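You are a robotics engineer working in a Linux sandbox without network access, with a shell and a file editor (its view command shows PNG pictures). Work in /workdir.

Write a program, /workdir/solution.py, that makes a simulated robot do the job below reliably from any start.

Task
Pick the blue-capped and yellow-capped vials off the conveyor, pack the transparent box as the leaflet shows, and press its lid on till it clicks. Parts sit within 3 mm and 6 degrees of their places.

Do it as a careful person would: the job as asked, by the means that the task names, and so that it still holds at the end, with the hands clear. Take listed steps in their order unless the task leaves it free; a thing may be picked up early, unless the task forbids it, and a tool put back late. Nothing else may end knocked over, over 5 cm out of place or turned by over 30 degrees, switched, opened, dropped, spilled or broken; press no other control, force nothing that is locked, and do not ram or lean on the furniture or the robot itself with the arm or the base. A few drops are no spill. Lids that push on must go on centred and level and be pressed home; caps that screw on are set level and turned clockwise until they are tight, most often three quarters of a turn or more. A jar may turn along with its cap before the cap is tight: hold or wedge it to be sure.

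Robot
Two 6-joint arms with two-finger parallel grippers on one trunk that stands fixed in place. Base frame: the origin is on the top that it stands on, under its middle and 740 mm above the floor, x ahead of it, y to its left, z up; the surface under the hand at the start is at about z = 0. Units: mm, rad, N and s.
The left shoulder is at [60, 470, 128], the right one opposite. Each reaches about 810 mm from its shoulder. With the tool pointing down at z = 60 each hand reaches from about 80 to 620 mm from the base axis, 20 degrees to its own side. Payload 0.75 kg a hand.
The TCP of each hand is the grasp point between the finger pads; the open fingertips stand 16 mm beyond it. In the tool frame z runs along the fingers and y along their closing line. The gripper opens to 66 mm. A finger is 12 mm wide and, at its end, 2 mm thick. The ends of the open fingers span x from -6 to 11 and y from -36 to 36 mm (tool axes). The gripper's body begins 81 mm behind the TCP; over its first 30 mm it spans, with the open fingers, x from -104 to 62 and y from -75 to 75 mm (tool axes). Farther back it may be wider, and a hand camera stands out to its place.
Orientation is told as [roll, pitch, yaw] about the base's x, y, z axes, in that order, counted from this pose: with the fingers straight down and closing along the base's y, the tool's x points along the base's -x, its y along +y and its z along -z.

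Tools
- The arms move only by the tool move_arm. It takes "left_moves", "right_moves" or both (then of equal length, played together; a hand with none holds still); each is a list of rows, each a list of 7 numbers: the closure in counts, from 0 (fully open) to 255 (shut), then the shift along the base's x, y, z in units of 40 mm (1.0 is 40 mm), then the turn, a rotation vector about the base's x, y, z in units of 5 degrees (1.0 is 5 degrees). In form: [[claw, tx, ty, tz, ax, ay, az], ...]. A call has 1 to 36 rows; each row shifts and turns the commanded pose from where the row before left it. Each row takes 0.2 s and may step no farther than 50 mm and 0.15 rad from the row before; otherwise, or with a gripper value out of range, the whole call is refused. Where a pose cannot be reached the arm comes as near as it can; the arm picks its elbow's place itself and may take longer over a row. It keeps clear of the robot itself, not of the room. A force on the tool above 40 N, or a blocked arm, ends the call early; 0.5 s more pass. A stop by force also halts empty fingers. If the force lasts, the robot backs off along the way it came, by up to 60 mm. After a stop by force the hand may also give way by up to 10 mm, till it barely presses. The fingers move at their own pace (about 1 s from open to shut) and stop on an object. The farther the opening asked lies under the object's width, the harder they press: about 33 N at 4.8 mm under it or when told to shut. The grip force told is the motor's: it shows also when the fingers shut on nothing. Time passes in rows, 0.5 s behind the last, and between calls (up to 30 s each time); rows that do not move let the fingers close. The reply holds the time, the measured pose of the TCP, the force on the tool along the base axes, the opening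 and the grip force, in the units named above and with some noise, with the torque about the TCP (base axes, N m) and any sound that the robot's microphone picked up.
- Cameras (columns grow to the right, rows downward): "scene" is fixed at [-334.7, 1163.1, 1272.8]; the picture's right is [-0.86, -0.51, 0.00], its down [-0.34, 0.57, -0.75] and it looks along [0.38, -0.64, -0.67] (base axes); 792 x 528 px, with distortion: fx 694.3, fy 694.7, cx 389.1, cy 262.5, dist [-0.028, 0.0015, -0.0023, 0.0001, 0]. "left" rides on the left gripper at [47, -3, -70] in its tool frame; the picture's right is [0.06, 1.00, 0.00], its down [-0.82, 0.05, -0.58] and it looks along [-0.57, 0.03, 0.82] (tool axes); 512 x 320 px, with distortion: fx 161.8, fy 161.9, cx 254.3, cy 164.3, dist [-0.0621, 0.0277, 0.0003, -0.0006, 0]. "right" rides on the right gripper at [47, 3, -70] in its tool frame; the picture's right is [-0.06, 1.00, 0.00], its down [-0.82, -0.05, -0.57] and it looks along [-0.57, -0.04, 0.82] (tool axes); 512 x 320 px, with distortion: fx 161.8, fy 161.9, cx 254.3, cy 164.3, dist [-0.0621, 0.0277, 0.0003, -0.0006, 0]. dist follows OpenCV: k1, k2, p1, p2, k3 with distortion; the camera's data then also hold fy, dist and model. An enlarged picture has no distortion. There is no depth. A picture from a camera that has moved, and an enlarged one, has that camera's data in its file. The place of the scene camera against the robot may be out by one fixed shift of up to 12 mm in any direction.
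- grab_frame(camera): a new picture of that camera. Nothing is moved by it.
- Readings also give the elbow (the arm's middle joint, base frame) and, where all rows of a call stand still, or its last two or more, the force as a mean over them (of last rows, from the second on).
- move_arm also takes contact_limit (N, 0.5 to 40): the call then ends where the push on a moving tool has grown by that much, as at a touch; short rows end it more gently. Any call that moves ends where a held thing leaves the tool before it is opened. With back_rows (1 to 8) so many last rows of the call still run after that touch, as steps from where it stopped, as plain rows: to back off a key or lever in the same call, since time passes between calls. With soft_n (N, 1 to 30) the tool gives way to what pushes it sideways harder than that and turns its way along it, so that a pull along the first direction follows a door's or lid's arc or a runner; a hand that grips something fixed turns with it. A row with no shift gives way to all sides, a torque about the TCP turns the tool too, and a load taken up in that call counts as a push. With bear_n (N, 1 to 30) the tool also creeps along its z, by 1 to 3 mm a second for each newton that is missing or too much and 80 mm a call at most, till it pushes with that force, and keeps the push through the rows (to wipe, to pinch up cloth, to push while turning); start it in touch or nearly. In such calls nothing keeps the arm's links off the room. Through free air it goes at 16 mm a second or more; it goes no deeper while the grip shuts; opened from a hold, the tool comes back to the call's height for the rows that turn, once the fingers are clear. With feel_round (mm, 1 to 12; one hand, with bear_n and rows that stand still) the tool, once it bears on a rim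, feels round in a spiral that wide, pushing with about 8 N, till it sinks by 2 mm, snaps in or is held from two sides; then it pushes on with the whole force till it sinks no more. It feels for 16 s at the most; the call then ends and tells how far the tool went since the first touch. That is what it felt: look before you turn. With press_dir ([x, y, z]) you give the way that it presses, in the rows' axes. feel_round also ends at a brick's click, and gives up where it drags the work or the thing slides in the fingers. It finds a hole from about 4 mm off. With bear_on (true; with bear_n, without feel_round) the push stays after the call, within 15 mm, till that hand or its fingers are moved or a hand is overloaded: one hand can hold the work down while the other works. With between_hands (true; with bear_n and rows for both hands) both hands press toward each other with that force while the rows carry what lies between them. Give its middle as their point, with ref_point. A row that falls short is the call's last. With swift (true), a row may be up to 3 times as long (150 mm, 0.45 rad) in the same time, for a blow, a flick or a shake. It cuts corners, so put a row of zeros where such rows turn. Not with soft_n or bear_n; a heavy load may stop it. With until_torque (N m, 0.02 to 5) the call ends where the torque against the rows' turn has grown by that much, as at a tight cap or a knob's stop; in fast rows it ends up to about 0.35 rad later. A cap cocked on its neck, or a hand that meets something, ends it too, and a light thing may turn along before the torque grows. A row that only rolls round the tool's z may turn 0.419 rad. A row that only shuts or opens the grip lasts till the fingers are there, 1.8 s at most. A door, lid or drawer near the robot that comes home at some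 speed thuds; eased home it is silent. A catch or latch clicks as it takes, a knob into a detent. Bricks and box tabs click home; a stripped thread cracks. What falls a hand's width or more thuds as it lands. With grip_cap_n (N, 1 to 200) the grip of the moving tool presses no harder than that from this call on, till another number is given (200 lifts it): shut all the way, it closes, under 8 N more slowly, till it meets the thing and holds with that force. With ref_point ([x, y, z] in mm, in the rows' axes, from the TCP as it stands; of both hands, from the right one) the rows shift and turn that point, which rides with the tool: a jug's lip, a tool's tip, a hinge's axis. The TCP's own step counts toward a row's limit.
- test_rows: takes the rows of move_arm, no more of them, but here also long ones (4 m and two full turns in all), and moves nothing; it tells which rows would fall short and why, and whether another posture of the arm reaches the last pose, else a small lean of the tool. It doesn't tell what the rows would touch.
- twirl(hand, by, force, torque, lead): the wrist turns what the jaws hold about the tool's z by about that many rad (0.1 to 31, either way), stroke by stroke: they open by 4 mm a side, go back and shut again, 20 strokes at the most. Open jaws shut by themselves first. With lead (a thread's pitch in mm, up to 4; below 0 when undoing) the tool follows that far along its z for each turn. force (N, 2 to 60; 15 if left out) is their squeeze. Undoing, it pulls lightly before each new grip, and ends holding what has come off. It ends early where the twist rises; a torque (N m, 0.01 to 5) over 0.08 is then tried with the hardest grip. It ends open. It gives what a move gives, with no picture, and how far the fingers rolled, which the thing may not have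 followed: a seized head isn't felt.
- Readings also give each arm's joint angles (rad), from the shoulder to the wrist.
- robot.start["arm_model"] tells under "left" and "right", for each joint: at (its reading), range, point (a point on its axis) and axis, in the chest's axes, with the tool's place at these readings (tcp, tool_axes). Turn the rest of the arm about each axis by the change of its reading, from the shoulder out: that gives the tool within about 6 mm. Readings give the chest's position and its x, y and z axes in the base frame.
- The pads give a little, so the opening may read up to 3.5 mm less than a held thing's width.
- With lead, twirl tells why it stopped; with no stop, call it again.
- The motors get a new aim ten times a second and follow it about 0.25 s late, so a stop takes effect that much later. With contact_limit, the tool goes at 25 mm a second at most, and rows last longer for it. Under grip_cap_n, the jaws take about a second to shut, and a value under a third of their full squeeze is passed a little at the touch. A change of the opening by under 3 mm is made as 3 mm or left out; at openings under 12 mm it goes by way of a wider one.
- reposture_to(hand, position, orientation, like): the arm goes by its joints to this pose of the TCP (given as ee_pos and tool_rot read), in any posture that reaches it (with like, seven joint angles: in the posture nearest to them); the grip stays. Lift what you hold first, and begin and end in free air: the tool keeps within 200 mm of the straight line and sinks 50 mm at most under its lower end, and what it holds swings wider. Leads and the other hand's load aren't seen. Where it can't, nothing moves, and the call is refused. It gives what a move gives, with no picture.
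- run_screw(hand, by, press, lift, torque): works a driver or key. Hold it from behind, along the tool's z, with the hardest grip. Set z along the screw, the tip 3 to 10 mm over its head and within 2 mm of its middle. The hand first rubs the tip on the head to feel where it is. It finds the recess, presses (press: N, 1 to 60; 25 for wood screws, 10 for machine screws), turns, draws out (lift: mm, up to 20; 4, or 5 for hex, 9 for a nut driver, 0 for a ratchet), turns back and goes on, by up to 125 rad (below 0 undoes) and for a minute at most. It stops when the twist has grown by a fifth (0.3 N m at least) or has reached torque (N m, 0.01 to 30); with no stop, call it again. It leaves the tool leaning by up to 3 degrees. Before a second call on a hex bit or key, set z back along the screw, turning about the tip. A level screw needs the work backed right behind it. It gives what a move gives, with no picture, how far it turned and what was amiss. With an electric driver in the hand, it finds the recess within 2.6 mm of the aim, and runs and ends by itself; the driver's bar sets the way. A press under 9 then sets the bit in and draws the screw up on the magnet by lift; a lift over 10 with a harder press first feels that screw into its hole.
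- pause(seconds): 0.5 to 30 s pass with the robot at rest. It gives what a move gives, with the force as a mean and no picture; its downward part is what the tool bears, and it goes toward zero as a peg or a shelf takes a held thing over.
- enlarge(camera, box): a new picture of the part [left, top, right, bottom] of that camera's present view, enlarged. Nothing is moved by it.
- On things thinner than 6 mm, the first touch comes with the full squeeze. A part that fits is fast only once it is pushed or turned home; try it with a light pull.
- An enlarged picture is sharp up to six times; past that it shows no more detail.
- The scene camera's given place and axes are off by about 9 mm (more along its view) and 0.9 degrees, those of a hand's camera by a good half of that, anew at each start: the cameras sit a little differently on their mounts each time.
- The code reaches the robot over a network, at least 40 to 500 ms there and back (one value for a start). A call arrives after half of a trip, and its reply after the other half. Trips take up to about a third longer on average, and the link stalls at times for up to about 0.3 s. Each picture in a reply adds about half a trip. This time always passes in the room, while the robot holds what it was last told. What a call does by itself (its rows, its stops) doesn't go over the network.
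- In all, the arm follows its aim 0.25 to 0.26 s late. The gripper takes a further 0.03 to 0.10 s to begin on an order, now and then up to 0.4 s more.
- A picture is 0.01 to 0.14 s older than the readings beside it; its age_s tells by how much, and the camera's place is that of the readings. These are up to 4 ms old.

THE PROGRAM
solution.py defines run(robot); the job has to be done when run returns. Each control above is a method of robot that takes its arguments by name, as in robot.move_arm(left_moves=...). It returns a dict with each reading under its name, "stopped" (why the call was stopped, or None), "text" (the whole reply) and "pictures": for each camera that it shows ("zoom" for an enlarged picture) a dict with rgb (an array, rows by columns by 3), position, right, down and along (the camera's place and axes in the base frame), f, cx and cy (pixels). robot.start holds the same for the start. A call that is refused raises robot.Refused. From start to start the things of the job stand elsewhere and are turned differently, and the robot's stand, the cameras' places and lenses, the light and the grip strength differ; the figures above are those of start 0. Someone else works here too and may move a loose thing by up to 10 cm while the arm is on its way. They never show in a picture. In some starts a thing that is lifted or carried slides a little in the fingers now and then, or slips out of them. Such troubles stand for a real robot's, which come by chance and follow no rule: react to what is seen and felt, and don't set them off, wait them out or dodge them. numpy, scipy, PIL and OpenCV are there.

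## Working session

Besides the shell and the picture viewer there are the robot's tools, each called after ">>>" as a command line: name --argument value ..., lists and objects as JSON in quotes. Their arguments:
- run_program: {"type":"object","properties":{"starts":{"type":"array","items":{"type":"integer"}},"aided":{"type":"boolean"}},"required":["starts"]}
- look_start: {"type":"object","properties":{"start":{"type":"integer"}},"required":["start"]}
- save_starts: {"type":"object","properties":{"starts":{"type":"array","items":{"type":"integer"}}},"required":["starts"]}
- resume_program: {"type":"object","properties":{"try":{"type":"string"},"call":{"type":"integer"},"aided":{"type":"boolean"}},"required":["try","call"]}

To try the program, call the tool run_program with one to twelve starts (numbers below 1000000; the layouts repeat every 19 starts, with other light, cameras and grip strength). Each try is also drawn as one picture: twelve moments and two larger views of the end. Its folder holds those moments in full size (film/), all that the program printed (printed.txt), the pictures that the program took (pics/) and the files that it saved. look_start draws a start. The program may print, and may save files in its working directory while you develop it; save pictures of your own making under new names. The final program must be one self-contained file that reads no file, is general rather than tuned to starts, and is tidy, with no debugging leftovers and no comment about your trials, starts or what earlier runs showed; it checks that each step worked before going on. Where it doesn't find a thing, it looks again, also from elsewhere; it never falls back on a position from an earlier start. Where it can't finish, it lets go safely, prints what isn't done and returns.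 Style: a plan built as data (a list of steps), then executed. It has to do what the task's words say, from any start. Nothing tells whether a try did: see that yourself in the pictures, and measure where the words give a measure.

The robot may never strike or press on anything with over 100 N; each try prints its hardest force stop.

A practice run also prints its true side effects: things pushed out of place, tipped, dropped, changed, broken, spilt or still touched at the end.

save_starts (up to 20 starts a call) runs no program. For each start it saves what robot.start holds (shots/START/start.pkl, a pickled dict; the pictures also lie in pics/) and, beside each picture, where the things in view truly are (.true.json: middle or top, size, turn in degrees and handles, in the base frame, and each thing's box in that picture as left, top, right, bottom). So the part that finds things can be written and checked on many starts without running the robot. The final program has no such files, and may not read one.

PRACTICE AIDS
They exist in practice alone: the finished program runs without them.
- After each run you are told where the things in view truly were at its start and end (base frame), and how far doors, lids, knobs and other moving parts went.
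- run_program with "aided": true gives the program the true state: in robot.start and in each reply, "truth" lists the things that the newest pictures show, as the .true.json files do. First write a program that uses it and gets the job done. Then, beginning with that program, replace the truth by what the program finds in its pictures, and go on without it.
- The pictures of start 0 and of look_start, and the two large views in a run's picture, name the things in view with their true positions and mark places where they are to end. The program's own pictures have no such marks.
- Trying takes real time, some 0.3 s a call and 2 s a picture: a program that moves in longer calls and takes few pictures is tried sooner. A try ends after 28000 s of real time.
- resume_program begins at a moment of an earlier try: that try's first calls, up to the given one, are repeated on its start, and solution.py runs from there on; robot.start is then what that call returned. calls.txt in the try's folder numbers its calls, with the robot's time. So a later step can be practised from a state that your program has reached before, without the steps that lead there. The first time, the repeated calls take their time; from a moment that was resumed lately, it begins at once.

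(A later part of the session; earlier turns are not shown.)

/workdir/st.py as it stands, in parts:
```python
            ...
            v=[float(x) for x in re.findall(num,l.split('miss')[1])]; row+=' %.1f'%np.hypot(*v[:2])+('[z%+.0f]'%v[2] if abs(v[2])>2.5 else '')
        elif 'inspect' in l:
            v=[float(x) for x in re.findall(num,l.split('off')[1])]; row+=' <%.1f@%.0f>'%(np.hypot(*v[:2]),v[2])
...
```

>>> run_program --starts '[100,101,102,103,104,105,106,107,108,109,110,111]'

```text
start 100: the program ran to its end; ended at 798 s after 464 calls; force stops 1, the hardest at 46 N; side effects: none; picture: runs/022_start100/film.png
truly, at the start (base frame, mm): vial insert middle [161.0, 272.0, 19.0], turned -50.0 degrees; blue-capped sample vial middle [433.0, 333.0, 74.0], turned -88.0 degrees; blue-capped sample vial middle [426.0, 276.0, 74.0], turned -102.0 degrees; yellow-capped solvent vial middle [426.0, 379.0, 74.0], turned -57.0 degrees; blue-capped sample vial middle [432.0, 152.0, 74.0], turned -117.0 degrees; blue-capped sample vial middle [435.0, 95.0, 74.0], turned -50.0 degrees; yellow-capped solvent vial middle [429.0, 33.0, 74.0], turned -91.0 degrees; blue-capped sample vial middle [426.0, -26.0, 74.0], turned -84.0 degrees; blue-capped sample vial middle [434.0, -146.0, 74.0], turned -117.0 degrees; yellow-capped solvent vial middle [434.0, -207.0, 74.0], turned -138.0 degrees; blue-capped sample vial middle [425.0, -266.0, 74.0], turned -90.0 degrees; blue-capped sample vial middle [430.0, -342.0, 74.0], turned -79.0 degrees; yellow-capped solvent vial middle [428.0, -387.0, 74.0], turned -125.0 degrees; desiccant canister middle [115.0, -60.0, 16.0], turned 31.0 degrees; transparent lid middle [258.0, -425.0, 16.0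], turned -97.0 degrees; red-capped sample vial middle [434.0, -84.0, 74.0], turned -134.0 degrees
truly, at the end (base frame, mm): vial insert middle [272.0, -23.0, 23.0], turned -90.0 degrees; blue-capped sample vial middle [313.0, 64.0, 31.0], turned -166.0 degrees; blue-capped sample vial middle [227.0, 28.0, 36.0], turned -79.0 degrees; yellow-capped solvent vial middle [273.0, 22.0, 31.0], turned -105.0 degrees; blue-capped sample vial middle [230.0, 64.0, 31.0], turned -167.0 degrees; blue-capped sample vial middle [313.0, 23.0, 31.0], turned -36.0 degrees; yellow-capped solvent vial middle [272.0, 64.0, 31.0], turned -136.0 degrees; blue-capped sample vial middle [313.0, -68.0, 31.0], turned -99.0 degrees; blue-capped sample vial middle [231.0, -109.0, 31.0], turned -178.0 degrees; yellow-capped solvent vial middle [272.0, -109.0, 31.0], turned -78.0 degrees; blue-capped sample vial middle [231.0, -67.0, 31.0], turned -106.0 degrees; blue-capped sample vial middle [314.0, -109.0, 31.0], turned -4.0 degrees; yellow-capped solvent vial middle [272.0, -68.0, 31.0], turned -65.0 degrees; desiccant canister middle [252.0, 52.0, 37.0], turned 108.0 degrees; transparent lid middle [258.0, -425.0, 16.0], turned -97.0 degrees; large transparent box middle [274.0, -24.0, 31.0], turned -90.0 degrees
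put the desiccant into the middle of the insert: the desiccant cannot be made out in the fingers
put the desiccant into the middle of the insert: the left arm was stopped in row 18 (left hand): the force on the tool passed its limit at 46 N (the readings are from after the stop)
putting the desiccant back: the left arm has no clear way
put the desiccant into the middle of the insert: there is no way to grip the desiccant
Not done: put the desiccant into the middle of the insert; press the lid on till it clicks; take the hands clear
real 684 s, cpu 59 s, calls 464, pictures 129

start 101: the program ran to its end; ended at 937 s after 531 calls; force stops 0; side effects: none; picture: runs/022_start101/film.png
truly, at the start (base frame, mm): vial insert middle [68.0, 266.0, 19.0], turned -31.0 degrees; blue-capped sample vial middle [339.0, 408.0, 74.0], turned 121.0 degrees; blue-capped sample vial middle [331.0, 160.0, 74.0], turned -161.0 degrees; yellow-capped solvent vial middle [325.0, 215.0, 74.0], turned -135.0 degrees; blue-capped sample vial middle [320.0, 346.0, 74.0], turned -20.0 degrees; blue-capped sample vial middle [335.0, 95.0, 74.0], turned -50.0 degrees; yellow-capped solvent vial middle [329.0, 33.0, 74.0], turned -91.0 degrees; blue-capped sample vial middle [326.0, -26.0, 74.0], turned -84.0 degrees; blue-capped sample vial middle [339.0, -154.0, 74.0], turned 33.0 degrees; yellow-capped solvent vial middle [334.0, -207.0, 74.0], turned -138.0 degrees; blue-capped sample vial middle [325.0, -266.0, 74.0], turned -90.0 degrees; blue-capped sample vial middle [327.0, -325.0, 74.0], turned -108.0 degrees; yellow-capped solvent vial middle [328.0, -387.0, 74.0], turned -125.0 degrees; desiccant canister middle [432.0, -135.0, 16.0], turned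 109.0 degrees; transparent lid middle [104.0, -279.0, 16.0], turned -3.0 degrees; red-capped sample vial middle [334.0, -84.0, 74.0], turned -134.0 degrees
truly, at the end (base frame, mm): vial insert middle [173.0, -23.0, 23.0], turned -90.0 degrees; blue-capped sample vial middle [131.0, 23.0, 31.0], turned 122.0 degrees; blue-capped sample vial middle [214.0, 64.0, 31.0], turned 151.0 degrees; yellow-capped solvent vial middle [172.0, 22.0, 31.0], turned -165.0 degrees; blue-capped sample vial middle [131.0, 64.0, 31.0], turned -79.0 degrees; blue-capped sample vial middle [213.0, 23.0, 31.0], turned -20.0 degrees; yellow-capped solvent vial middle [174.0, 64.0, 31.0], turned -122.0 degrees; blue-capped sample vial middle [131.0, -109.0, 31.0], turned -144.0 degrees; blue-capped sample vial middle [213.0, -69.0, 31.0], turned 4.0 degrees; yellow-capped solvent vial middle [173.0, -109.0, 31.0], turned -111.0 degrees; blue-capped sample vial middle [131.0, -67.0, 31.0], turned -120.0 degrees; blue-capped sample vial middle [214.0, -109.0, 31.0], turned -48.0 degrees; yellow-capped solvent vial middle [172.0, -69.0, 31.0], turned -66.0 degrees; desiccant canister middle [173.0, -23.0, 38.0], turned 173.0 degrees; transparent lid middle [175.0, -24.0, 72.0], turned -90.0 degrees; red-capped sample vial middle [334.0, -84.0, 74.0], turned -134.0 degrees
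put the desiccant into the middle of the insert: the desiccant cannot be made out in the fingers
put the desiccant into the middle of the insert: the desiccant cannot be made out in the fingers
press the lid on till it clicks: the lid cannot be made out in the fingers
real 827 s, cpu 69 s, calls 531, pictures 144

start 102: the program ran to its end; ended at 917 s after 524 calls; force stops 0; side effects: none; picture: runs/022_start102/film.png
truly, at the start (base frame, mm): vial insert middle [161.0, 274.0, 19.0], turned -144.0 degrees; blue-capped sample vial middle [335.0, 366.0, 74.0], turned 0.0 degrees; blue-capped sample vial middle [339.0, 291.0, 74.0], turned 116.0 degrees; yellow-capped solvent vial middle [325.0, 215.0, 74.0], turned -135.0 degrees; blue-capped sample vial middle [332.0, 152.0, 74.0], turned -117.0 degrees; blue-capped sample vial middle [335.0, 95.0, 74.0], turned -50.0 degrees; yellow-capped solvent vial middle [329.0, 33.0, 74.0], turned -91.0 degrees; blue-capped sample vial middle [328.0, -31.0, 74.0], turned -94.0 degrees; blue-capped sample vial middle [334.0, -146.0, 74.0], turned -117.0 degrees; yellow-capped solvent vial middle [334.0, -207.0, 74.0], turned -138.0 degrees; blue-capped sample vial middle [325.0, -266.0, 74.0], turned -90.0 degrees; blue-capped sample vial middle [327.0, -325.0, 74.0], turned -108.0 degrees; yellow-capped solvent vial middle [328.0, -387.0, 74.0], turned -125.0 degrees; desiccant canister middle [414.0, -354.0, 16.0], turned 123.0 degrees; transparent lid middle [205.0, -272.0, 16.0], turned 9.0 degrees; red-capped sample vial middle [334.0, -84.0, 74.0], turned -134.0 degrees
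truly, at the end (base frame, mm): vial insert middle [173.0, -25.0, 23.0], turned -90.0 degrees; blue-capped sample vial middle [132.0, 61.0, 31.0], turned -76.0 degrees; blue-capped sample vial middle [213.0, 61.0, 31.0], turned 146.0 degrees; yellow-capped solvent vial middle [172.0, 61.0, 31.0], turned -166.0 degrees; blue-capped sample vial middle [219.0, 19.0, 38.0], turned -80.0 degrees; blue-capped sample vial middle [131.0, 20.0, 31.0], turned -6.0 degrees; yellow-capped solvent vial middle [172.0, 20.0, 31.0], turned -106.0 degrees; blue-capped sample vial middle [132.0, -112.0, 31.0], turned -66.0 degrees; blue-capped sample vial middle [213.0, -71.0, 31.0], turned -149.0 degrees; yellow-capped solvent vial middle [173.0, -112.0, 31.0], turned -94.0 degrees; blue-capped sample vial middle [131.0, -71.0, 31.0], turned -32.0 degrees; blue-capped sample vial middle [214.0, -112.0, 31.0], turned 41.0 degrees; yellow-capped solvent vial middle [172.0, -71.0, 31.0], turned -69.0 degrees; desiccant canister middle [173.0, -25.0, 38.0], turned -177.0 degrees; transparent lid middle [174.0, -25.0, 73.0], turned 90.0 degrees; red-capped sample vial middle [334.0, -84.0, 74.0], turned -134.0 degrees
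unsure None
real 821 s, cpu 69 s, calls 524, pictures 148

start 103: the program ran to its end; ended at 908 s after 441 calls; force stops 0; side effects: none; picture: runs/022_start103/film.png
truly, at the start (base frame, mm): vial insert middle [159.0, 291.0, 19.0], turned 29.0 degrees; blue-capped sample vial middle [385.0, 456.0, 74.0], turned 102.0 degrees; blue-capped sample vial middle [371.0, 352.0, 74.0], turned -156.0 degrees; yellow-capped solvent vial middle [390.0, 266.0, 74.0], turned 79.0 degrees; blue-capped sample vial middle [380.0, 407.0, 74.0], turned -15.0 degrees; blue-capped sample vial middle [385.0, 145.0, 74.0], turned -50.0 degrees; yellow-capped solvent vial middle [379.0, 83.0, 74.0], turned -91.0 degrees; blue-capped sample vial middle [376.0, 24.0, 74.0], turned -84.0 degrees; blue-capped sample vial middle [384.0, -96.0, 74.0], turned -117.0 degrees; yellow-capped solvent vial middle [389.0, -141.0, 74.0], turned 9.0 degrees; blue-capped sample vial middle [375.0, -203.0, 74.0], turned -88.0 degrees; blue-capped sample vial middle [377.0, -275.0, 74.0], turned -108.0 degrees; yellow-capped solvent vial middle [382.0, -395.0, 74.0], turned -83.0 degrees; desiccant canister middle [115.0, -69.0, 16.0], turned -60.0 degrees; transparent lid middle [106.0, -274.0, 16.0], turned -25.0 degrees; red-capped sample vial middle [384.0, -34.0, 74.0], turned -134.0 degrees
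truly, at the end (base frame, mm): vial insert middle [223.0, 27.0, 23.0], turned 90.0 degrees; blue-capped sample vial middle [378.0, 444.0, 62.0], turned 12.0 degrees; blue-capped sample vial middle [181.0, -17.0, 31.0], turned -156.0 degrees; yellow-capped solvent vial middle [222.0, 73.0, 31.0], turned 48.0 degrees; blue-capped sample vial middle [263.0, 73.0, 31.0], turned 0.0 degrees; blue-capped sample vial middle [181.0, 105.0, 33.0], turned -166.0 degrees; yellow-capped solvent vial middle [223.0, 114.0, 31.0], turned -137.0 degrees; blue-capped sample vial middle [263.0, 113.0, 31.0], turned -71.0 degrees; blue-capped sample vial middle [264.0, -58.0, 31.0], turned -88.0 degrees; yellow-capped solvent vial middle [222.0, -58.0, 31.0], turned 40.0 degrees; blue-capped sample vial middle [181.0, -58.0, 31.0], turned -28.0 degrees; blue-capped sample vial middle [263.0, -17.0, 31.0], turned -107.0 degrees; yellow-capped solvent vial middle [222.0, -17.0, 31.0], turned -26.0 degrees; desiccant canister middle [115.0, -69.0, 16.0], turned -60.0 degrees; transparent lid middle [106.0, -274.0, 16.0], turned -25.0 degrees; red-capped sample vial middle [384.0, -34.0, 74.0], turned -134.0 degrees
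unsure None
put blue-capped vial 8 into an outer row: the left arm has no clear way
put blue-capped vial 8 into an outer row: the blue-capped vial cannot be made out in the fingers
put blue-capped vial 8 into an outer row: no blue-capped vial is to be seen
Not done: put blue-capped vial 8 into an outer row; put the desiccant into the middle of the insert; press the lid on till it clicks; take the hands clear
real 828 s, cpu 67 s, calls 441, pictures 125

start 104: the program ran to its end; ended at 910 s after 468 calls; force stops 0; side effects: none; picture: runs/022_start104/film.png
truly, at the start (base frame, mm): vial insert middle [182.0, 309.0, 19.0], turned -15.0 degrees; blue-capped sample vial middle [421.0, 423.0, 74.0], turned -124.0 degrees; blue-capped sample vial middle [435.0, 374.0, 74.0], turned -103.0 degrees; yellow-capped solvent vial middle [426.0, 315.0, 74.0], turned -135.0 degrees; blue-capped sample vial middle [432.0, 252.0, 74.0], turned -117.0 degrees; blue-capped sample vial middle [424.0, 470.0, 74.0], turned 94.0 degrees; yellow-capped solvent vial middle [429.0, 133.0, 74.0], turned -91.0 degrees; blue-capped sample vial middle [426.0, 74.0, 74.0], turned -84.0 degrees; blue-capped sample vial middle [435.0, -96.0, 74.0], turned 16.0 degrees; yellow-capped solvent vial middle [422.0, 178.0, 74.0], turned 35.0 degrees; blue-capped sample vial middle [425.0, -166.0, 74.0], turned -90.0 degrees; blue-capped sample vial middle [427.0, -225.0, 74.0], turned -108.0 degrees; yellow-capped solvent vial middle [429.0, -304.0, 74.0], turned 47.0 degrees; desiccant canister middle [139.0, 92.0, 16.0], turned -102.0 degrees; transparent lid middle [166.0, -270.0, 16.0], turned -55.0 degrees; red-capped sample vial middle [434.0, 16.0, 74.0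], turned -134.0 degrees
truly, at the end (base frame, mm): vial insert middle [273.0, 76.0, 23.0], turned -90.0 degrees; blue-capped sample vial middle [231.0, 163.0, 31.0], turned 161.0 degrees; blue-capped sample vial middle [231.0, 121.0, 31.0], turned -102.0 degrees; yellow-capped solvent vial middle [272.0, 122.0, 31.0], turned -165.0 degrees; blue-capped sample vial middle [314.0, 163.0, 31.0], turned -176.0 degrees; blue-capped sample vial middle [313.0, 122.0, 31.0], turned 64.0 degrees; yellow-capped solvent vial middle [274.0, 163.0, 31.0], turned -135.0 degrees; blue-capped sample vial middle [313.0, 30.0, 31.0], turned -55.0 degrees; blue-capped sample vial middle [231.0, 30.0, 31.0], turned -15.0 degrees; yellow-capped solvent vial middle [272.0, 32.0, 31.0], turned 20.0 degrees; blue-capped sample vial middle [313.0, -11.0, 31.0], turned -60.0 degrees; blue-capped sample vial middle [231.0, -9.0, 31.0], turned -138.0 degrees; yellow-capped solvent vial middle [272.0, -10.0, 31.0], turned 91.0 degrees; desiccant canister middle [139.0, 94.0, 16.0], turned -102.0 degrees; transparent lid middle [166.0, -270.0, 16.0], turned -55.0 degrees; large transparent box middle [274.0, 76.0, 31.0], turned -90.0 degrees
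put the desiccant into the middle of the insert: the desiccant cannot be made out in the fingers
put the desiccant into the middle of the insert: the desiccant cannot be made out in the fingers
put the desiccant into the middle of the insert: the desiccant cannot be made out in the fingers
Not done: put the desiccant into the middle of the insert; press the lid on till it clicks; take the hands clear
real 765 s, cpu 65 s, calls 468, pictures 127

start 105: the program ran to its end; ended at 915 s after 477 calls; force stops 0; side effects: none; picture: runs/022_start105/film.png
truly, at the start (base frame, mm): vial insert middle [130.0, 285.0, 19.0], turned 149.0 degrees; blue-capped sample vial middle [322.0, 323.0, 74.0], turned 51.0 degrees; blue-capped sample vial middle [336.0, 374.0, 74.0], turned -55.0 degrees; yellow-capped solvent vial middle [325.0, 215.0, 74.0], turned -135.0 degrees; blue-capped sample vial middle [332.0, 152.0, 74.0], turned -117.0 degrees; blue-capped sample vial middle [335.0, 95.0, 74.0], turned -50.0 degrees; yellow-capped solvent vial middle [329.0, 33.0, 74.0], turned -91.0 degrees; blue-capped sample vial middle [328.0, -15.0, 74.0], turned -98.0 degrees; blue-capped sample vial middle [334.0, -146.0, 74.0], turned -117.0 degrees; yellow-capped solvent vial middle [334.0, -207.0, 74.0], turned -138.0 degrees; blue-capped sample vial middle [324.0, -254.0, 74.0], turned 2.0 degrees; blue-capped sample vial middle [330.0, -456.0, 74.0], turned -53.0 degrees; yellow-capped solvent vial middle [328.0, -387.0, 74.0], turned -125.0 degrees; desiccant canister middle [264.0, -179.0, 16.0], turned -143.0 degrees; transparent lid middle [92.0, -272.0, 16.0], turned -166.0 degrees; red-capped sample vial middle [334.0, -84.0, 74.0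], turned -134.0 degrees
truly, at the end (base frame, mm): vial insert middle [174.0, -26.0, 23.0], turned 90.0 degrees; blue-capped sample vial middle [215.0, 61.0, 31.0], turned -10.0 degrees; blue-capped sample vial middle [133.0, 20.0, 31.0], turned -41.0 degrees; yellow-capped solvent vial middle [174.0, 61.0, 31.0], turned -180.0 degrees; blue-capped sample vial middle [214.0, 20.0, 31.0], turned -87.0 degrees; blue-capped sample vial middle [133.0, 61.0, 31.0], turned -79.0 degrees; yellow-capped solvent vial middle [173.0, 20.0, 31.0], turned -106.0 degrees; blue-capped sample vial middle [134.0, -111.0, 31.0], turned -144.0 degrees; blue-capped sample vial middle [216.0, -112.0, 31.0], turned -73.0 degrees; yellow-capped solvent vial middle [175.0, -72.0, 31.0], turned -108.0 degrees; blue-capped sample vial middle [133.0, -71.0, 31.0], turned -28.0 degrees; blue-capped sample vial middle [214.0, -72.0, 31.0], turned -53.0 degrees; yellow-capped solvent vial middle [174.0, -111.0, 31.0], turned 173.0 degrees; desiccant canister middle [248.0, -242.0, 16.0], turned -146.0 degrees; transparent lid middle [92.0, -272.0, 16.0], turned -166.0 degrees; red-capped sample vial middle [334.0, -84.0, 74.0], turned -134.0 degrees
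put the desiccant into the middle of the insert: the desiccant is no longer where it was
put the desiccant into the middle of the insert: the desiccant cannot be made out in the fingers
put the desiccant into the middle of the insert: the desiccant cannot be made out in the fingers
Not done: put the desiccant into the middle of the insert; press the lid on till it clicks; take the hands clear
real 775 s, cpu 65 s, calls 477, pictures 130

start 106: the program ran to its end; ended at 822 s after 516 calls; force stops 0; side effects: none; picture: runs/022_start106/film.png
truly, at the start (base frame, mm): vial insert middle [195.0, 297.0, 19.0], turned 10.0 degrees; blue-capped sample vial middle [436.0, 406.0, 74.0], turned -88.0 degrees; blue-capped sample vial middle [439.0, 324.0, 74.0], turned 95.0 degrees; yellow-capped solvent vial middle [426.0, 265.0, 74.0], turned -135.0 degrees; blue-capped sample vial middle [435.0, 222.0, 74.0], turned 2.0 degrees; blue-capped sample vial middle [435.0, 145.0, 74.0], turned -50.0 degrees; yellow-capped solvent vial middle [429.0, 83.0, 74.0], turned -91.0 degrees; blue-capped sample vial middle [425.0, 14.0, 74.0], turned -88.0 degrees; blue-capped sample vial middle [434.0, -96.0, 74.0], turned -117.0 degrees; yellow-capped solvent vial middle [434.0, -157.0, 74.0], turned -138.0 degrees; blue-capped sample vial middle [432.0, -222.0, 74.0], turned -90.0 degrees; blue-capped sample vial middle [431.0, -395.0, 74.0], turned -3.0 degrees; yellow-capped solvent vial middle [428.0, -337.0, 74.0], turned -125.0 degrees; desiccant canister middle [379.0, 32.0, 16.0], turned -115.0 degrees; transparent lid middle [143.0, -256.0, 16.0], turned -48.0 degrees; red-capped sample vial middle [434.0, -34.0, 74.0], turned -134.0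 degrees
truly, at the end (base frame, mm): vial insert middle [273.0, 27.0, 23.0], turned -90.0 degrees; blue-capped sample vial middle [313.0, 73.0, 31.0], turned -91.0 degrees; blue-capped sample vial middle [231.0, 114.0, 31.0], turned 20.0 degrees; yellow-capped solvent vial middle [272.0, 73.0, 31.0], turned -178.0 degrees; blue-capped sample vial middle [232.0, 72.0, 31.0], turned 17.0 degrees; blue-capped sample vial middle [314.0, 114.0, 31.0], turned -98.0 degrees; yellow-capped solvent vial middle [272.0, 114.0, 31.0], turned -135.0 degrees; blue-capped sample vial middle [313.0, -18.0, 31.0], turned -73.0 degrees; blue-capped sample vial middle [313.0, -59.0, 31.0], turned -179.0 degrees; yellow-capped solvent vial middle [272.0, -59.0, 31.0], turned -109.0 degrees; blue-capped sample vial middle [230.0, -59.0, 31.0], turned -32.0 degrees; blue-capped sample vial middle [231.0, -18.0, 31.0], turned -3.0 degrees; yellow-capped solvent vial middle [272.0, -18.0, 31.0], turned -83.0 degrees; desiccant canister middle [381.0, 33.0, 16.0], turned -118.0 degrees; transparent lid middle [143.0, -256.0, 16.0], turned -48.0 degrees; red-capped sample vial middle [434.0, -34.0, 74.0], turned -134.0 degrees
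put the desiccant into the middle of the insert: the desiccant cannot be made out in the fingers
put the desiccant into the middle of the insert: the desiccant cannot be made out in the fingers
put the desiccant into the middle of the insert: the desiccant cannot be made out in the fingers
Not done: put the desiccant into the middle of the insert; press the lid on till it clicks; take the hands clear
real 765 s, cpu 62 s, calls 516, pictures 143

start 107: the program ran to its end; ended at 843 s after 479 calls; force stops 0; side effects: none; picture: runs/022_start107/film.png
truly, at the start (base frame, mm): vial insert middle [274.0, 366.0, 19.0], turned -179.0 degrees; blue-capped sample vial middle [440.0, 397.0, 74.0], turned 173.0 degrees; blue-capped sample vial middle [428.0, 511.0, 74.0], turned -13.0 degrees; yellow-capped solvent vial middle [425.0, 316.0, 74.0], turned -135.0 degrees; blue-capped sample vial middle [425.0, 266.0, 74.0], turned 143.0 degrees; blue-capped sample vial middle [424.0, 205.0, 74.0], turned -52.0 degrees; yellow-capped solvent vial middle [429.0, 133.0, 74.0], turned -91.0 degrees; blue-capped sample vial middle [430.0, 90.0, 74.0], turned -82.0 degrees; blue-capped sample vial middle [434.0, -46.0, 74.0], turned -117.0 degrees; yellow-capped solvent vial middle [439.0, -363.0, 74.0], turned -120.0 degrees; blue-capped sample vial middle [429.0, -152.0, 74.0], turned -92.0 degrees; blue-capped sample vial middle [427.0, -225.0, 74.0], turned -108.0 degrees; yellow-capped solvent vial middle [428.0, -287.0, 74.0], turned -125.0 degrees; desiccant canister middle [522.0, -36.0, 16.0], turned 13.0 degrees; transparent lid middle [206.0, -254.0, 16.0], turned -166.0 degrees; red-capped sample vial middle [434.0, 16.0, 74.0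], turned -134.0 degrees
truly, at the end (base frame, mm): vial insert middle [273.0, 76.0, 23.0], turned 90.0 degrees; blue-capped sample vial middle [313.0, 163.0, 31.0], turned 98.0 degrees; blue-capped sample vial middle [233.0, 163.0, 31.0], turned -102.0 degrees; yellow-capped solvent vial middle [272.0, 122.0, 31.0], turned -165.0 degrees; blue-capped sample vial middle [313.0, 122.0, 31.0], turned 157.0 degrees; blue-capped sample vial middle [231.0, 122.0, 31.0], turned -37.0 degrees; yellow-capped solvent vial middle [273.0, 163.0, 31.0], turned -135.0 degrees; blue-capped sample vial middle [313.0, 32.0, 31.0], turned -66.0 degrees; blue-capped sample vial middle [313.0, -11.0, 31.0], turned -88.0 degrees; yellow-capped solvent vial middle [272.0, 30.0, 31.0], turned -75.0 degrees; blue-capped sample vial middle [231.0, 30.0, 31.0], turned -137.0 degrees; blue-capped sample vial middle [231.0, -10.0, 31.0], turned -138.0 degrees; yellow-capped solvent vial middle [272.0, -10.0, 31.0], turned -80.0 degrees; desiccant canister middle [273.0, 76.0, 38.0], turned 43.0 degrees; transparent lid middle [274.0, 75.0, 72.0], turned -90.0 degrees
real 736 s, cpu 58 s, calls 479, pictures 135

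start 108: the program ran to its end; ended at 943 s after 517 calls; force stops 0; side effects: none; picture: runs/022_start108/film.png
truly, at the start (base frame, mm): vial insert middle [249.0, 356.0, 19.0], turned 177.0 degrees; blue-capped sample vial middle [429.0, 488.0, 74.0], turned -86.0 degrees; blue-capped sample vial middle [426.0, 376.0, 74.0], turned -102.0 degrees; yellow-capped solvent vial middle [425.0, 316.0, 74.0], turned -135.0 degrees; blue-capped sample vial middle [432.0, 252.0, 74.0], turned -117.0 degrees; blue-capped sample vial middle [424.0, 175.0, 74.0], turned 12.0 degrees; yellow-capped solvent vial middle [429.0, 133.0, 74.0], turned -91.0 degrees; blue-capped sample vial middle [426.0, 74.0, 74.0], turned -84.0 degrees; blue-capped sample vial middle [434.0, -46.0, 74.0], turned -117.0 degrees; yellow-capped solvent vial middle [434.0, -107.0, 74.0], turned -138.0 degrees; blue-capped sample vial middle [425.0, -166.0, 74.0], turned -90.0 degrees; blue-capped sample vial middle [427.0, -225.0, 74.0], turned -108.0 degrees; yellow-capped solvent vial middle [428.0, -287.0, 74.0], turned -125.0 degrees; desiccant canister middle [512.0, 13.0, 16.0], turned 154.0 degrees; transparent lid middle [120.0, -290.0, 16.0], turned -152.0 degrees; red-capped sample vial middle [434.0, 16.0, 74.0], turned -134.0 degrees
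truly, at the end (base frame, mm): vial insert middle [273.0, 77.0, 23.0], turned 90.0 degrees; blue-capped sample vial middle [231.0, 123.0, 31.0], turned -101.0 degrees; blue-capped sample vial middle [313.0, 122.0, 31.0], turned -98.0 degrees; yellow-capped solvent vial middle [272.0, 123.0, 31.0], turned -164.0 degrees; blue-capped sample vial middle [314.0, 164.0, 31.0], turned -176.0 degrees; blue-capped sample vial middle [232.0, 164.0, 31.0], turned -31.0 degrees; yellow-capped solvent vial middle [272.0, 164.0, 31.0], turned -136.0 degrees; blue-capped sample vial middle [313.0, 33.0, 31.0], turned -69.0 degrees; blue-capped sample vial middle [313.0, -10.0, 31.0], turned -88.0 degrees; yellow-capped solvent vial middle [272.0, 31.0, 31.0], turned -109.0 degrees; blue-capped sample vial middle [231.0, 33.0, 31.0], turned -134.0 degrees; blue-capped sample vial middle [231.0, -9.0, 31.0], turned -139.0 degrees; yellow-capped solvent vial middle [272.0, -10.0, 31.0], turned -73.0 degrees; desiccant canister middle [272.0, 78.0, 38.0], turned 131.0 degrees; transparent lid middle [274.0, 76.0, 72.0], turned 90.0 degrees
put the desiccant into the middle of the insert: the desiccant cannot be made out in the fingers
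put the desiccant into the middle of the insert: the desiccant cannot be made out in the fingers
real 814 s, cpu 66 s, calls 517, pictures 142

start 109: the program ran to its end; ended at 829 s after 452 calls; force stops 0; side effects: none; picture: runs/022_start109/film.png
truly, at the start (base frame, mm): vial insert middle [41.0, 278.0, 19.0], turned -17.0 degrees; blue-capped sample vial middle [387.0, 398.0, 74.0], turned -91.0 degrees; blue-capped sample vial middle [387.0, 455.0, 74.0], turned -136.0 degrees; yellow-capped solvent vial middle [389.0, 280.0, 74.0], turned -79.0 degrees; blue-capped sample vial middle [382.0, 202.0, 74.0], turned -117.0 degrees; blue-capped sample vial middle [385.0, 145.0, 74.0], turned -50.0 degrees; yellow-capped solvent vial middle [372.0, 100.0, 74.0], turned -86.0 degrees; blue-capped sample vial middle [376.0, 43.0, 74.0], turned -85.0 degrees; blue-capped sample vial middle [384.0, -96.0, 74.0], turned -117.0 degrees; yellow-capped solvent vial middle [384.0, -157.0, 74.0], turned -138.0 degrees; blue-capped sample vial middle [380.0, -224.0, 74.0], turned -85.0 degrees; blue-capped sample vial middle [377.0, -275.0, 74.0], turned -108.0 degrees; yellow-capped solvent vial middle [372.0, -389.0, 74.0], turned -17.0 degrees; desiccant canister middle [425.0, -215.0, 16.0], turned 78.0 degrees; transparent lid middle [147.0, -254.0, 16.0], turned -93.0 degrees; red-capped sample vial middle [384.0, -34.0, 74.0], turned -134.0 degrees
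truly, at the end (base frame, mm): vial insert middle [223.0, 27.0, 23.0], turned 90.0 degrees; blue-capped sample vial middle [182.0, 72.0, 31.0], turned -92.0 degrees; blue-capped sample vial middle [263.0, 73.0, 31.0], turned -150.0 degrees; yellow-capped solvent vial middle [222.0, 72.0, 31.0], turned -110.0 degrees; blue-capped sample vial middle [264.0, 113.0, 31.0], turned -163.0 degrees; blue-capped sample vial middle [183.0, 114.0, 31.0], turned -98.0 degrees; yellow-capped solvent vial middle [223.0, 113.0, 31.0], turned -116.0 degrees; blue-capped sample vial middle [182.0, -19.0, 31.0], turned -26.0 degrees; blue-capped sample vial middle [265.0, -60.0, 31.0], turned -88.0 degrees; yellow-capped solvent vial middle [223.0, -19.0, 31.0], turned -109.0 degrees; blue-capped sample vial middle [182.0, -60.0, 31.0], turned -115.0 degrees; blue-capped sample vial middle [264.0, -19.0, 31.0], turned -108.0 degrees; yellow-capped solvent vial middle [223.0, -60.0, 31.0], turned 42.0 degrees; desiccant canister middle [438.0, -223.0, 10.0], turned 75.0 degrees; transparent lid middle [147.0, -254.0, 16.0], turned -93.0 degrees; red-capped sample vial middle [384.0, -34.0, 74.0], turned -134.0 degrees
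put the desiccant into the middle of the insert: the desiccant cannot be made out in the fingers
put the desiccant into the middle of the insert: the desiccant is no longer where it was
put the desiccant into the middle of the insert: the desiccant is no longer where it was
Not done: put the desiccant into the middle of the insert; press the lid on till it clicks; take the hands clear
real 735 s, cpu 60 s, calls 452, pictures 130

start 110: the program ran to its end; ended at 999 s after 500 calls; force stops 0; side effects: sv yellow is still touched; picture: runs/022_start110/film.png
truly, at the start (base frame, mm): vial insert middle [221.0, 541.0, 19.0], turned 80.0 degrees; blue-capped sample vial middle [426.0, 536.0, 74.0], turned 99.0 degrees; blue-capped sample vial middle [429.0, 411.0, 74.0], turned -95.0 degrees; yellow-capped solvent vial middle [426.0, 365.0, 74.0], turned -135.0 degrees; blue-capped sample vial middle [432.0, 302.0, 74.0], turned -117.0 degrees; blue-capped sample vial middle [439.0, 235.0, 74.0], turned -153.0 degrees; yellow-capped solvent vial middle [429.0, 183.0, 74.0], turned -91.0 degrees; blue-capped sample vial middle [425.0, 118.0, 74.0], turned -86.0 degrees; blue-capped sample vial middle [428.0, 22.0, 74.0], turned 83.0 degrees; yellow-capped solvent vial middle [434.0, -57.0, 74.0], turned -138.0 degrees; blue-capped sample vial middle [437.0, -114.0, 74.0], turned -89.0 degrees; blue-capped sample vial middle [427.0, -175.0, 74.0], turned -108.0 degrees; yellow-capped solvent vial middle [438.0, -290.0, 74.0], turned 137.0 degrees; desiccant canister middle [93.0, 148.0, 16.0], turned 2.0 degrees; transparent lid middle [136.0, -196.0, 16.0], turned -131.0 degrees; red-capped sample vial middle [434.0, 66.0, 74.0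], turned -134.0 degrees
truly, at the end (base frame, mm): vial insert middle [273.0, 127.0, 23.0], turned -90.0 degrees; blue-capped sample vial middle [231.0, 212.0, 31.0], turned 83.0 degrees; blue-capped sample vial middle [313.0, 214.0, 31.0], turned -169.0 degrees; yellow-capped solvent vial middle [272.0, 213.0, 31.0], turned 165.0 degrees; blue-capped sample vial middle [314.0, 82.0, 31.0], turned -114.0 degrees; blue-capped sample vial middle [231.0, 83.0, 31.0], turned -137.0 degrees; yellow-capped solvent vial middle [272.0, 173.0, 31.0], turned -105.0 degrees; blue-capped sample vial middle [313.0, 173.0, 31.0], turned -40.0 degrees; blue-capped sample vial middle [232.0, 172.0, 31.0], turned 40.0 degrees; yellow-capped solvent vial middle [271.0, 81.0, 31.0], turned -122.0 degrees; blue-capped sample vial middle [314.0, 40.0, 31.0], turned -58.0 degrees; blue-capped sample vial middle [232.0, 40.0, 31.0], turned -61.0 degrees; yellow-capped solvent vial middle [272.0, 40.0, 31.0], turned -164.0 degrees; desiccant canister middle [270.0, 130.0, 52.0], turned 30.0 degrees; transparent lid middle [136.0, -196.0, 16.0], turned -131.0 degrees; large transparent box middle [274.0, 126.0, 31.0], turned -90.0 degrees
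put the desiccant into the middle of the insert: the desiccant cannot be made out in the fingers
put the desiccant into the middle of the insert: the left arm cannot reach there
there')
<run_path>.Trouble: the left arm cannot reach there

During handling of the above exception, another exception occurred:

Traceback (most recent call last):
  File "solution.py", line 1518, in run
    try: _real_run(rec)
         ~~~~~~~~~^^^^^
  File "solution.py", line 1437, in run
    job.recover()
    ~~~~~~~~~~~^^
  File "solution.py", line 1405, in recover
    bench.rise(arm)
    ~~~~~~~~~~^^^^^
  File "solution.py", line 924, in rise
    arm.move(shifted(clear, Z * 3), pace=14.0)
    ~~~~~~~~^^^^^^^^^^^^^^^^^^^^^^^^^^^^^^^^^^
  File "solution.py", line 283, in move
    raise Trouble(f'the {self.side} arm cannot reach there')
<run_path>.Trouble: the left arm cannot reach there

real 886 s, cpu 70 s, calls 500, pictures 145

start 111: the program ran to its end; ended at 1608 s after 777 calls; force stops 0; side effects: none; picture: runs/022_start111/film.png
truly, at the start (base frame, mm): vial insert middle [292.0, 389.0, 19.0], turned 84.0 degrees; blue-capped sample vial middle [438.0, 463.0, 74.0], turned -98.0 degrees; blue-capped sample vial middle [426.0, 376.0, 74.0], turned -102.0 degrees; yellow-capped solvent vial middle [426.0, 315.0, 74.0], turned -135.0 degrees; blue-capped sample vial middle [424.0, 269.0, 74.0], turned -137.0 degrees; blue-capped sample vial middle [435.0, 195.0, 74.0], turned -50.0 degrees; yellow-capped solvent vial middle [429.0, 133.0, 74.0], turned -91.0 degrees; blue-capped sample vial middle [426.0, 74.0, 74.0], turned -84.0 degrees; blue-capped sample vial middle [434.0, -46.0, 74.0], turned -117.0 degrees; yellow-capped solvent vial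 middle [434.0, -107.0, 74.0], turned -138.0 degrees; blue-capped sample vial middle [430.0, -347.0, 74.0], turned 45.0 degrees; blue-capped sample vial middle [440.0, -235.0, 74.0], turned -176.0 degrees; yellow-capped solvent vial middle [428.0, -287.0, 74.0], turned -125.0 degrees; desiccant canister middle [271.0, -94.0, 16.0], turned -74.0 degrees; transparent lid middle [171.0, -246.0, 16.0], turned 149.0 degrees; red-capped sample vial middle [434.0, 16.0, 74.0], turned -134.0 degrees
truly, at the end (base frame, mm): vial insert middle [273.0, 76.0, 23.0], turned 90.0 degrees; blue-capped sample vial middle [231.0, 122.0, 31.0], turned -114.0 degrees; blue-capped sample vial middle [313.0, 122.0, 31.0], turned -116.0 degrees; yellow-capped solvent vial middle [272.0, 122.0, 31.0], turned -165.0 degrees; blue-capped sample vial middle [315.0, 163.0, 31.0], turned 163.0 degrees; blue-capped sample vial middle [313.0, 32.0, 31.0], turned -50.0 degrees; yellow-capped solvent vial middle [277.0, 162.0, 34.0], turned -94.0 degrees; blue-capped sample vial middle [231.0, 163.0, 31.0], turned -81.0 degrees; blue-capped sample vial middle [314.0, -10.0, 31.0], turned -115.0 degrees; yellow-capped solvent vial middle [272.0, 31.0, 31.0], turned -109.0 degrees; blue-capped sample vial middle [231.0, -10.0, 31.0], turned 31.0 degrees; blue-capped sample vial middle [233.0, 30.0, 31.0], turned -57.0 degrees; yellow-capped solvent vial middle [272.0, -10.0, 31.0], turned -66.0 degrees; desiccant canister middle [270.0, -93.0, 16.0], turned -73.0 degrees; transparent lid middle [171.0, -246.0, 16.0], turned 149.0 degrees; large transparent box middle [274.0, 76.0, 31.0], turned -90.0 degrees
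unsure None
put blue-capped vial 1 into an outer row: the blue-capped vial does not go in
put blue-capped vial 1 into an outer row: the blue-capped vial does not go in
put blue-capped vial 2 into an outer row: the blue-capped vial does not go in
put the desiccant into the middle of the insert: the desiccant cannot be made out in the fingers
put the desiccant into the middle of the insert: the desiccant cannot be made out in the fingers
put the desiccant into the middle of the insert: the desiccant cannot be made out in the fingers
Not done: put the desiccant into the middle of the insert; press the lid on till it clicks; take the hands clear
real 1353 s, cpu 82 s, calls 777, pictures 212
```

```bash
cd /workdir && python st.py 022_start10[0-4] | cut -c1-260
```

```text
== 022_start100
  30 l i c1.0 L10 z39.4 | 0.4 (x-0.7 y0.2 h29.3 s-10 r0.1 0.99) w29.3 <0.8@78> 1.5 <1.5@70> 1.0 1.5[z+3] 1.0 1.3 <1.4@50> 2.3[z+3] 1.1
  92 l y c2.8 L20 z50.3 | 1.3 (x-0.0 y0.2 h41.5 s-18 r0.3 1.00) w20.6 <0.3@42> 1.2 <0.9@28> 0.3 1.0 <0.7@9> 1.3
 115 r y c0.2 L10 z46.4 | 1.5 (x-1.3 y0.0 h34.7 s-8 r0.5 1.00) w22.6 <2.9@43> 0.8 <0.9@27> 1.1 1.7 1.0 0.8 <0.9@8> 0.5 0.6
 142 l y c0.0 L10 z46.4 | (x0.8 y0.2 h36.2 s-8 r0.8 1.00) w22.6 <1.7@39> 0.4 <0.2@25> 0.6 0.8 0.7 1.6 <0.4@6> 0.7
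 167 r y c0.1 L10 z46.4 | (x-0.6 y0.2 h37.0 s-9 r-0.0 1.00) w22.6 <2.6@41> 1.6 <1.5@28> 1.1 0.1 1.1 <0.8@6> 0.6
 191 r b c1.7 L25 z47.5 | (x-0.2 y0.1 h37.0 s-23 r0.0 1.00) w22.3 <2.1@45> 1.0 <1.0@27> 0.9 1.0 0.2 1.9[z+7] <1.8@14> <2.5@46> 0.6 <0.2@28> 0.5 0.6 0.6 1.5 <1.6@9> 1.7 1.5
 227 l b c0.5 L15 z46.9 | 1.3 (x-1.1 y0.4 h35.5 s-12 r-0.1 1.00) w22.3 <4.2@44> 2.7 <2.7@26> 0.9 0.2 0.5 <1.0@7> 0.9
 251 l b c2.5 L10 z52.4 | 0.7 (x1.2 y0.6 h43.0 s-8 r-0.8 0.99) w20.6 <2.2@43> 1.0 <1.2@26> 1.1 0.9 1.2 1.0 <1.2@7> 0.2
 276 l b c1.3 L10 z46.4 | (x-0.1 y0.6 h36.4 s-8 r-0.3 0.99) w22.3 <3.3@40> 1.3 <1.0@28> 0.9 0.2 1.3 <1.9@7> 0.9
 297 r b c2.7 L5 z51.8 | (x0.7 y-0.1 h42.0 s-4 r0.5 0.99) w20.3 <3.3@40> 0.4 <0.4@29> 0.6 0.3 0.7 <1.0@7> 0.4
 320 r b c1.0 L5 z45.8 | 0.7 (x0.5 y-0.1 h36.8 s-3 r-0.1 0.99) w22.6 <1.7@41> 1.8 <1.6@27> 0.7 0.7 1.1 1.0 <1.0@8> 1.0
 346 r b c3.0 L10 z52.4 | 1.2 (x-1.5 y0.1 h40.4 s-7 r0.2 1.00) w20.6 <1.9@43> 0.6 <0.9@25> 0.7 0.7 0.4 1.1 <1.1@8> 1.4
 369 l b c3.3 L10 z52.4 | (x-0.0 y0.5 h41.5 s-8 r0.6 1.00) w20.3 (x0.1 y0.3 h42.6 s-9 r0.7 0.87) <2.6@39> 0.9 <0.9@26> 0.6 0.3 0.7 <1.1@10> 1.1 0.9 1.3Traceback (most recent call last):
  File "/workdir/st.py", line 21, in <module>
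    v=[float(x) for x in re.findall(num,l.split('off')[1])]; row+=' <%.1f@%.0f>'%(np.hypot(*v[:2]),v[2])
                                        ~~~~~~~~~~~~~~^^^
IndexError: list index out of range
```

```bash
cd /workdir && sed -i "s/elif 'inspect' in l:/elif 'inspect off' in l:/" st.py && sed -n '/STEP 16/,$p' runs/022_start100/log.txt | cut -c1-170 | head -60; sed -n '/STEP 16/,$p' runs/022_start104/log.txt | cut -c1-170 | head -24
```

```text
[393] STEP 16 put the desiccant into the middle of the insert
[396] found desiccant [118.06 -61.33   0.  ] 0
[396] grasp right desiccant [118.06 -61.33   0.  ] -> [278.06 -24.69  22.  ] cost 1.7 lean 10 z 41.4
[399]   measured [-0.08  0.13  0.24 -0.02 -0.08  0.  ]
[404]   load at pinch x,y -1.53 0.06 height 31.5 swing -9.7 roll 0.0 share 1.00 n 55 w 18.0
[404]   picked width 18.0 held [ 3.76  0.04 31.03]
[407]   load at pinch x,y -1.52 0.07 height 31.8 swing -10.4 roll -0.4 share 1.00 n 55 w 18.0
[407]   inspect off [ 0.36 -0.79 44.26 -0.44  0.82 -0.49] seat vs mark [-2.31  0.06  0.2 ]
[408]     nudge miss [ 0.55 -0.72 -0.9   0.16  0.06 -0.37] z 52.3 F [1.9 2.8 5.3]
[409]   load at pinch x,y -1.70 -0.18 height 32.1 swing -10.7 roll -0.3 share 1.00 n 55 w 18.0
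[409]   inspect off [ 0.64 -0.87 29.93 -0.16  0.23 -0.45] seat vs mark [-2.18  0.06  0.09]
[410]     nudge miss [ 0.46  0.01  1.19 -0.24  0.05 -0.23] z 49.3 F [1.  1.3 5.1]
[411]     nudge miss [-1.16 -0.26 -3.5   0.01  0.03  0.14] z 43.1 F [1.5 5.  4.2]
[412]     nudge miss [ 0.05 -0.27  1.02 -0.26 -0.18  0.27] z 46.1 F [ -5.1 -10.7  -1.7]
[413]     nudge miss [-0.05  0.4   2.28  0.14 -0.12 -0.04] z 35.4 F [-0.1  1.7  5. ]
[414]   ! inspect the desiccant cannot be made out in the fingers
[414] TROUBLE the desiccant cannot be made out in the fingers
[420] STEP 16 put the desiccant into the middle of the insert
[422] found desiccant [117.42 -60.75   0.  ] -0
[422] grasp left desiccant [117.42 -60.75   0.  ] -> [278.06 -24.69  22.  ] cost 2.7 lean 15 z 41.9
[426]   measured [-0.33  0.65  0.07 -0.25 -0.03 -0.  ]
[431]   load at pinch x,y -0.38 -0.25 height 31.6 swing -15.1 roll 0.4 share 1.00 n 58 w 18.0
[431]   picked width 18.0 held [ 7.84 -0.46 30.49]
[434]   load at pinch x,y -0.35 0.03 height 31.6 swing -15.6 roll 0.2 share 1.00 n 58 w 18.0
[434]   inspect off [ 1.82  1.26 46.43  0.6   0.33 -0.13] seat vs mark [-2.38  0.18 -0.01]
[435]     nudge miss [ 0.15  1.14  0.89 -0.12  0.16 -0.17] z 53.9 F [ 2.  -2.7  4.7]
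[436]   load at pinch x,y -0.28 0.31 height 31.9 swing -15.6 roll 0.6 share 1.00 n 58 w 18.0
[436]   inspect off [-0.26  1.21 31.81 -0.44  0.49  0.24] seat vs mark [-1.95  0.16 -0.16]
[437]     nudge miss [-0.2  -1.13  2.94 -0.54 -0.26  0.2 ] z 50.8 F [-1.7  6.6  1.6]
[438]     nudge miss [-0.01  0.56 -3.43  0.27  0.22  0.24] z 42.9 F [-6.1 12.3 -1.6]
[439]     nudge miss [ 0.49  0.67 -1.01  0.5   0.08  0.08] z 43.8 F [-4.1 11.4 -2. ]
[440]     nudge miss [-0.25  0.31  1.08  0.11 -0.08 -0.4 ] z 33.9 F [ 1.2 -2.9  4.2]
[441]   load at pinch x,y 3.53 1.19 height 39.1 swing 32.8 roll 2.3 share 0.62 n 30 w 18.0
[441]   inspect off [  9.91 -21.97  16.84 -42.5  -23.19  -3.18] seat vs mark [0. 0. 0.]
[442]    ## ['left hand out of reach, approached as far as the arm can: row 23 (row 23: joint 5 at its end (1 is at the shoulder); short by 4.0 mm and 0.035 rad)']
[442]     nudge miss [-30.84  43.81  50.38  -9.     0.64  -4.81] z 72.9 F [-7.5 15.8 -3.3]
[443]    ## ['stopped in row 18 (left hand): the force on the tool passed its limit at 46 N (the readings are from after the stop); the commanded pose is now the measured
[443]   ! nudge the left arm was stopped in row 18 (left hand): the force on the tool passed its limit at 46 N (the readings are from after the stop)
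[443] TROUBLE the left arm was stopped in row 18 (left hand): the force on the tool passed its limit at 46 N (the readings are from after the stop)
[445] STEP 16 put the desiccant into the middle of the insert
[463] found desiccant [254.47  39.66   0.  ] 0
[463]   ! choose_arm there is no way to grip the desiccant
[463] TROUBLE there is no way to grip the desiccant
[383] STEP 16 put the desiccant into the middle of the insert
[391] found desiccant [136.43  91.54   0.  ] -0
[391] grasp left desiccant [136.43  91.54   0.  ] -> [271.04  76.77  22.  ] cost 1.7 lean 10 z 41.4
[394]   measured [ 0.74  0.62  0.5  -0.1  -0.03  0.  ]
[399]   load at pinch x,y -0.11 -0.01 height 31.1 swing -9.7 roll 0.2 share 1.00 n 56 w 18.0
[399]   picked width 18.0 held [ 5.14 -0.11 30.68]
[402]   load at pinch x,y 0.27 -0.12 height 31.7 swing -10.1 roll 0.2 share 1.00 n 56 w 18.0
[402]   inspect off [ 0.34  0.8  44.17  0.36  0.26  0.64] seat vs mark [-0.15 -1.43  0.02]
[403]     nudge miss [-0.39 -0.25 -0.07 -0.04  0.03 -0.39] z 52.9 F [ 1.7 -2.9  5.2]
[404]   load at pinch x,y 0.11 0.13 height 31.6 swing -10.2 roll 0.2 share 1.00 n 56 w 18.0
[404]   inspect off [-0.26 -0.33 30.93  0.06  0.07 -0.44] seat vs mark [ 0.01 -1.32  0.11]
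[405]     nudge miss [-0.29 -0.12 -0.17  0.03 -0.05  0.18] z 47.9 F [ 2.4 -3.2  5. ]
[406]     nudge miss [-0.79  0.7   0.13 -0.05 -0.1   0.12] z 33.2 F [ 1.8 -3.4  4.6]
[407]   ! inspect the desiccant cannot be made out in the fingers
[407] TROUBLE the desiccant cannot be made out in the fingers
[413] STEP 16 put the desiccant into the middle of the insert
[415] found desiccant [137.77  92.42   0.  ] 0
[415] grasp right desiccant [137.77  92.42   0.  ] -> [271.04  76.77  22.  ] cost 2.6 lean 25 z 42.5
[419]   measured [-0.87  0.52  0.55 -0.01 -0.04  0.  ]
[424]   load at pinch x,y -0.94 0.10 height 32.6 swing -25.1 roll 0.1 share 1.00 n 60 w 17.7
[424]   picked width 17.7 held [12.9   0.03 29.52]
[428]   load at pinch x,y -0.67 -0.27 height 32.4 swing -24.7 roll 0.1 share 1.00 n 61 w 17.7
[428]   inspect off [ 1.88 -1.28 43.12  0.57 -0.38 -0.35] seat vs mark [-0.88  0.14  0.07]
[429]     nudge miss [-0.15 -0.57 -1.19 -0.18  0.11  0.09] z 51.9 F [-2.2 -6.1  1.3]
```

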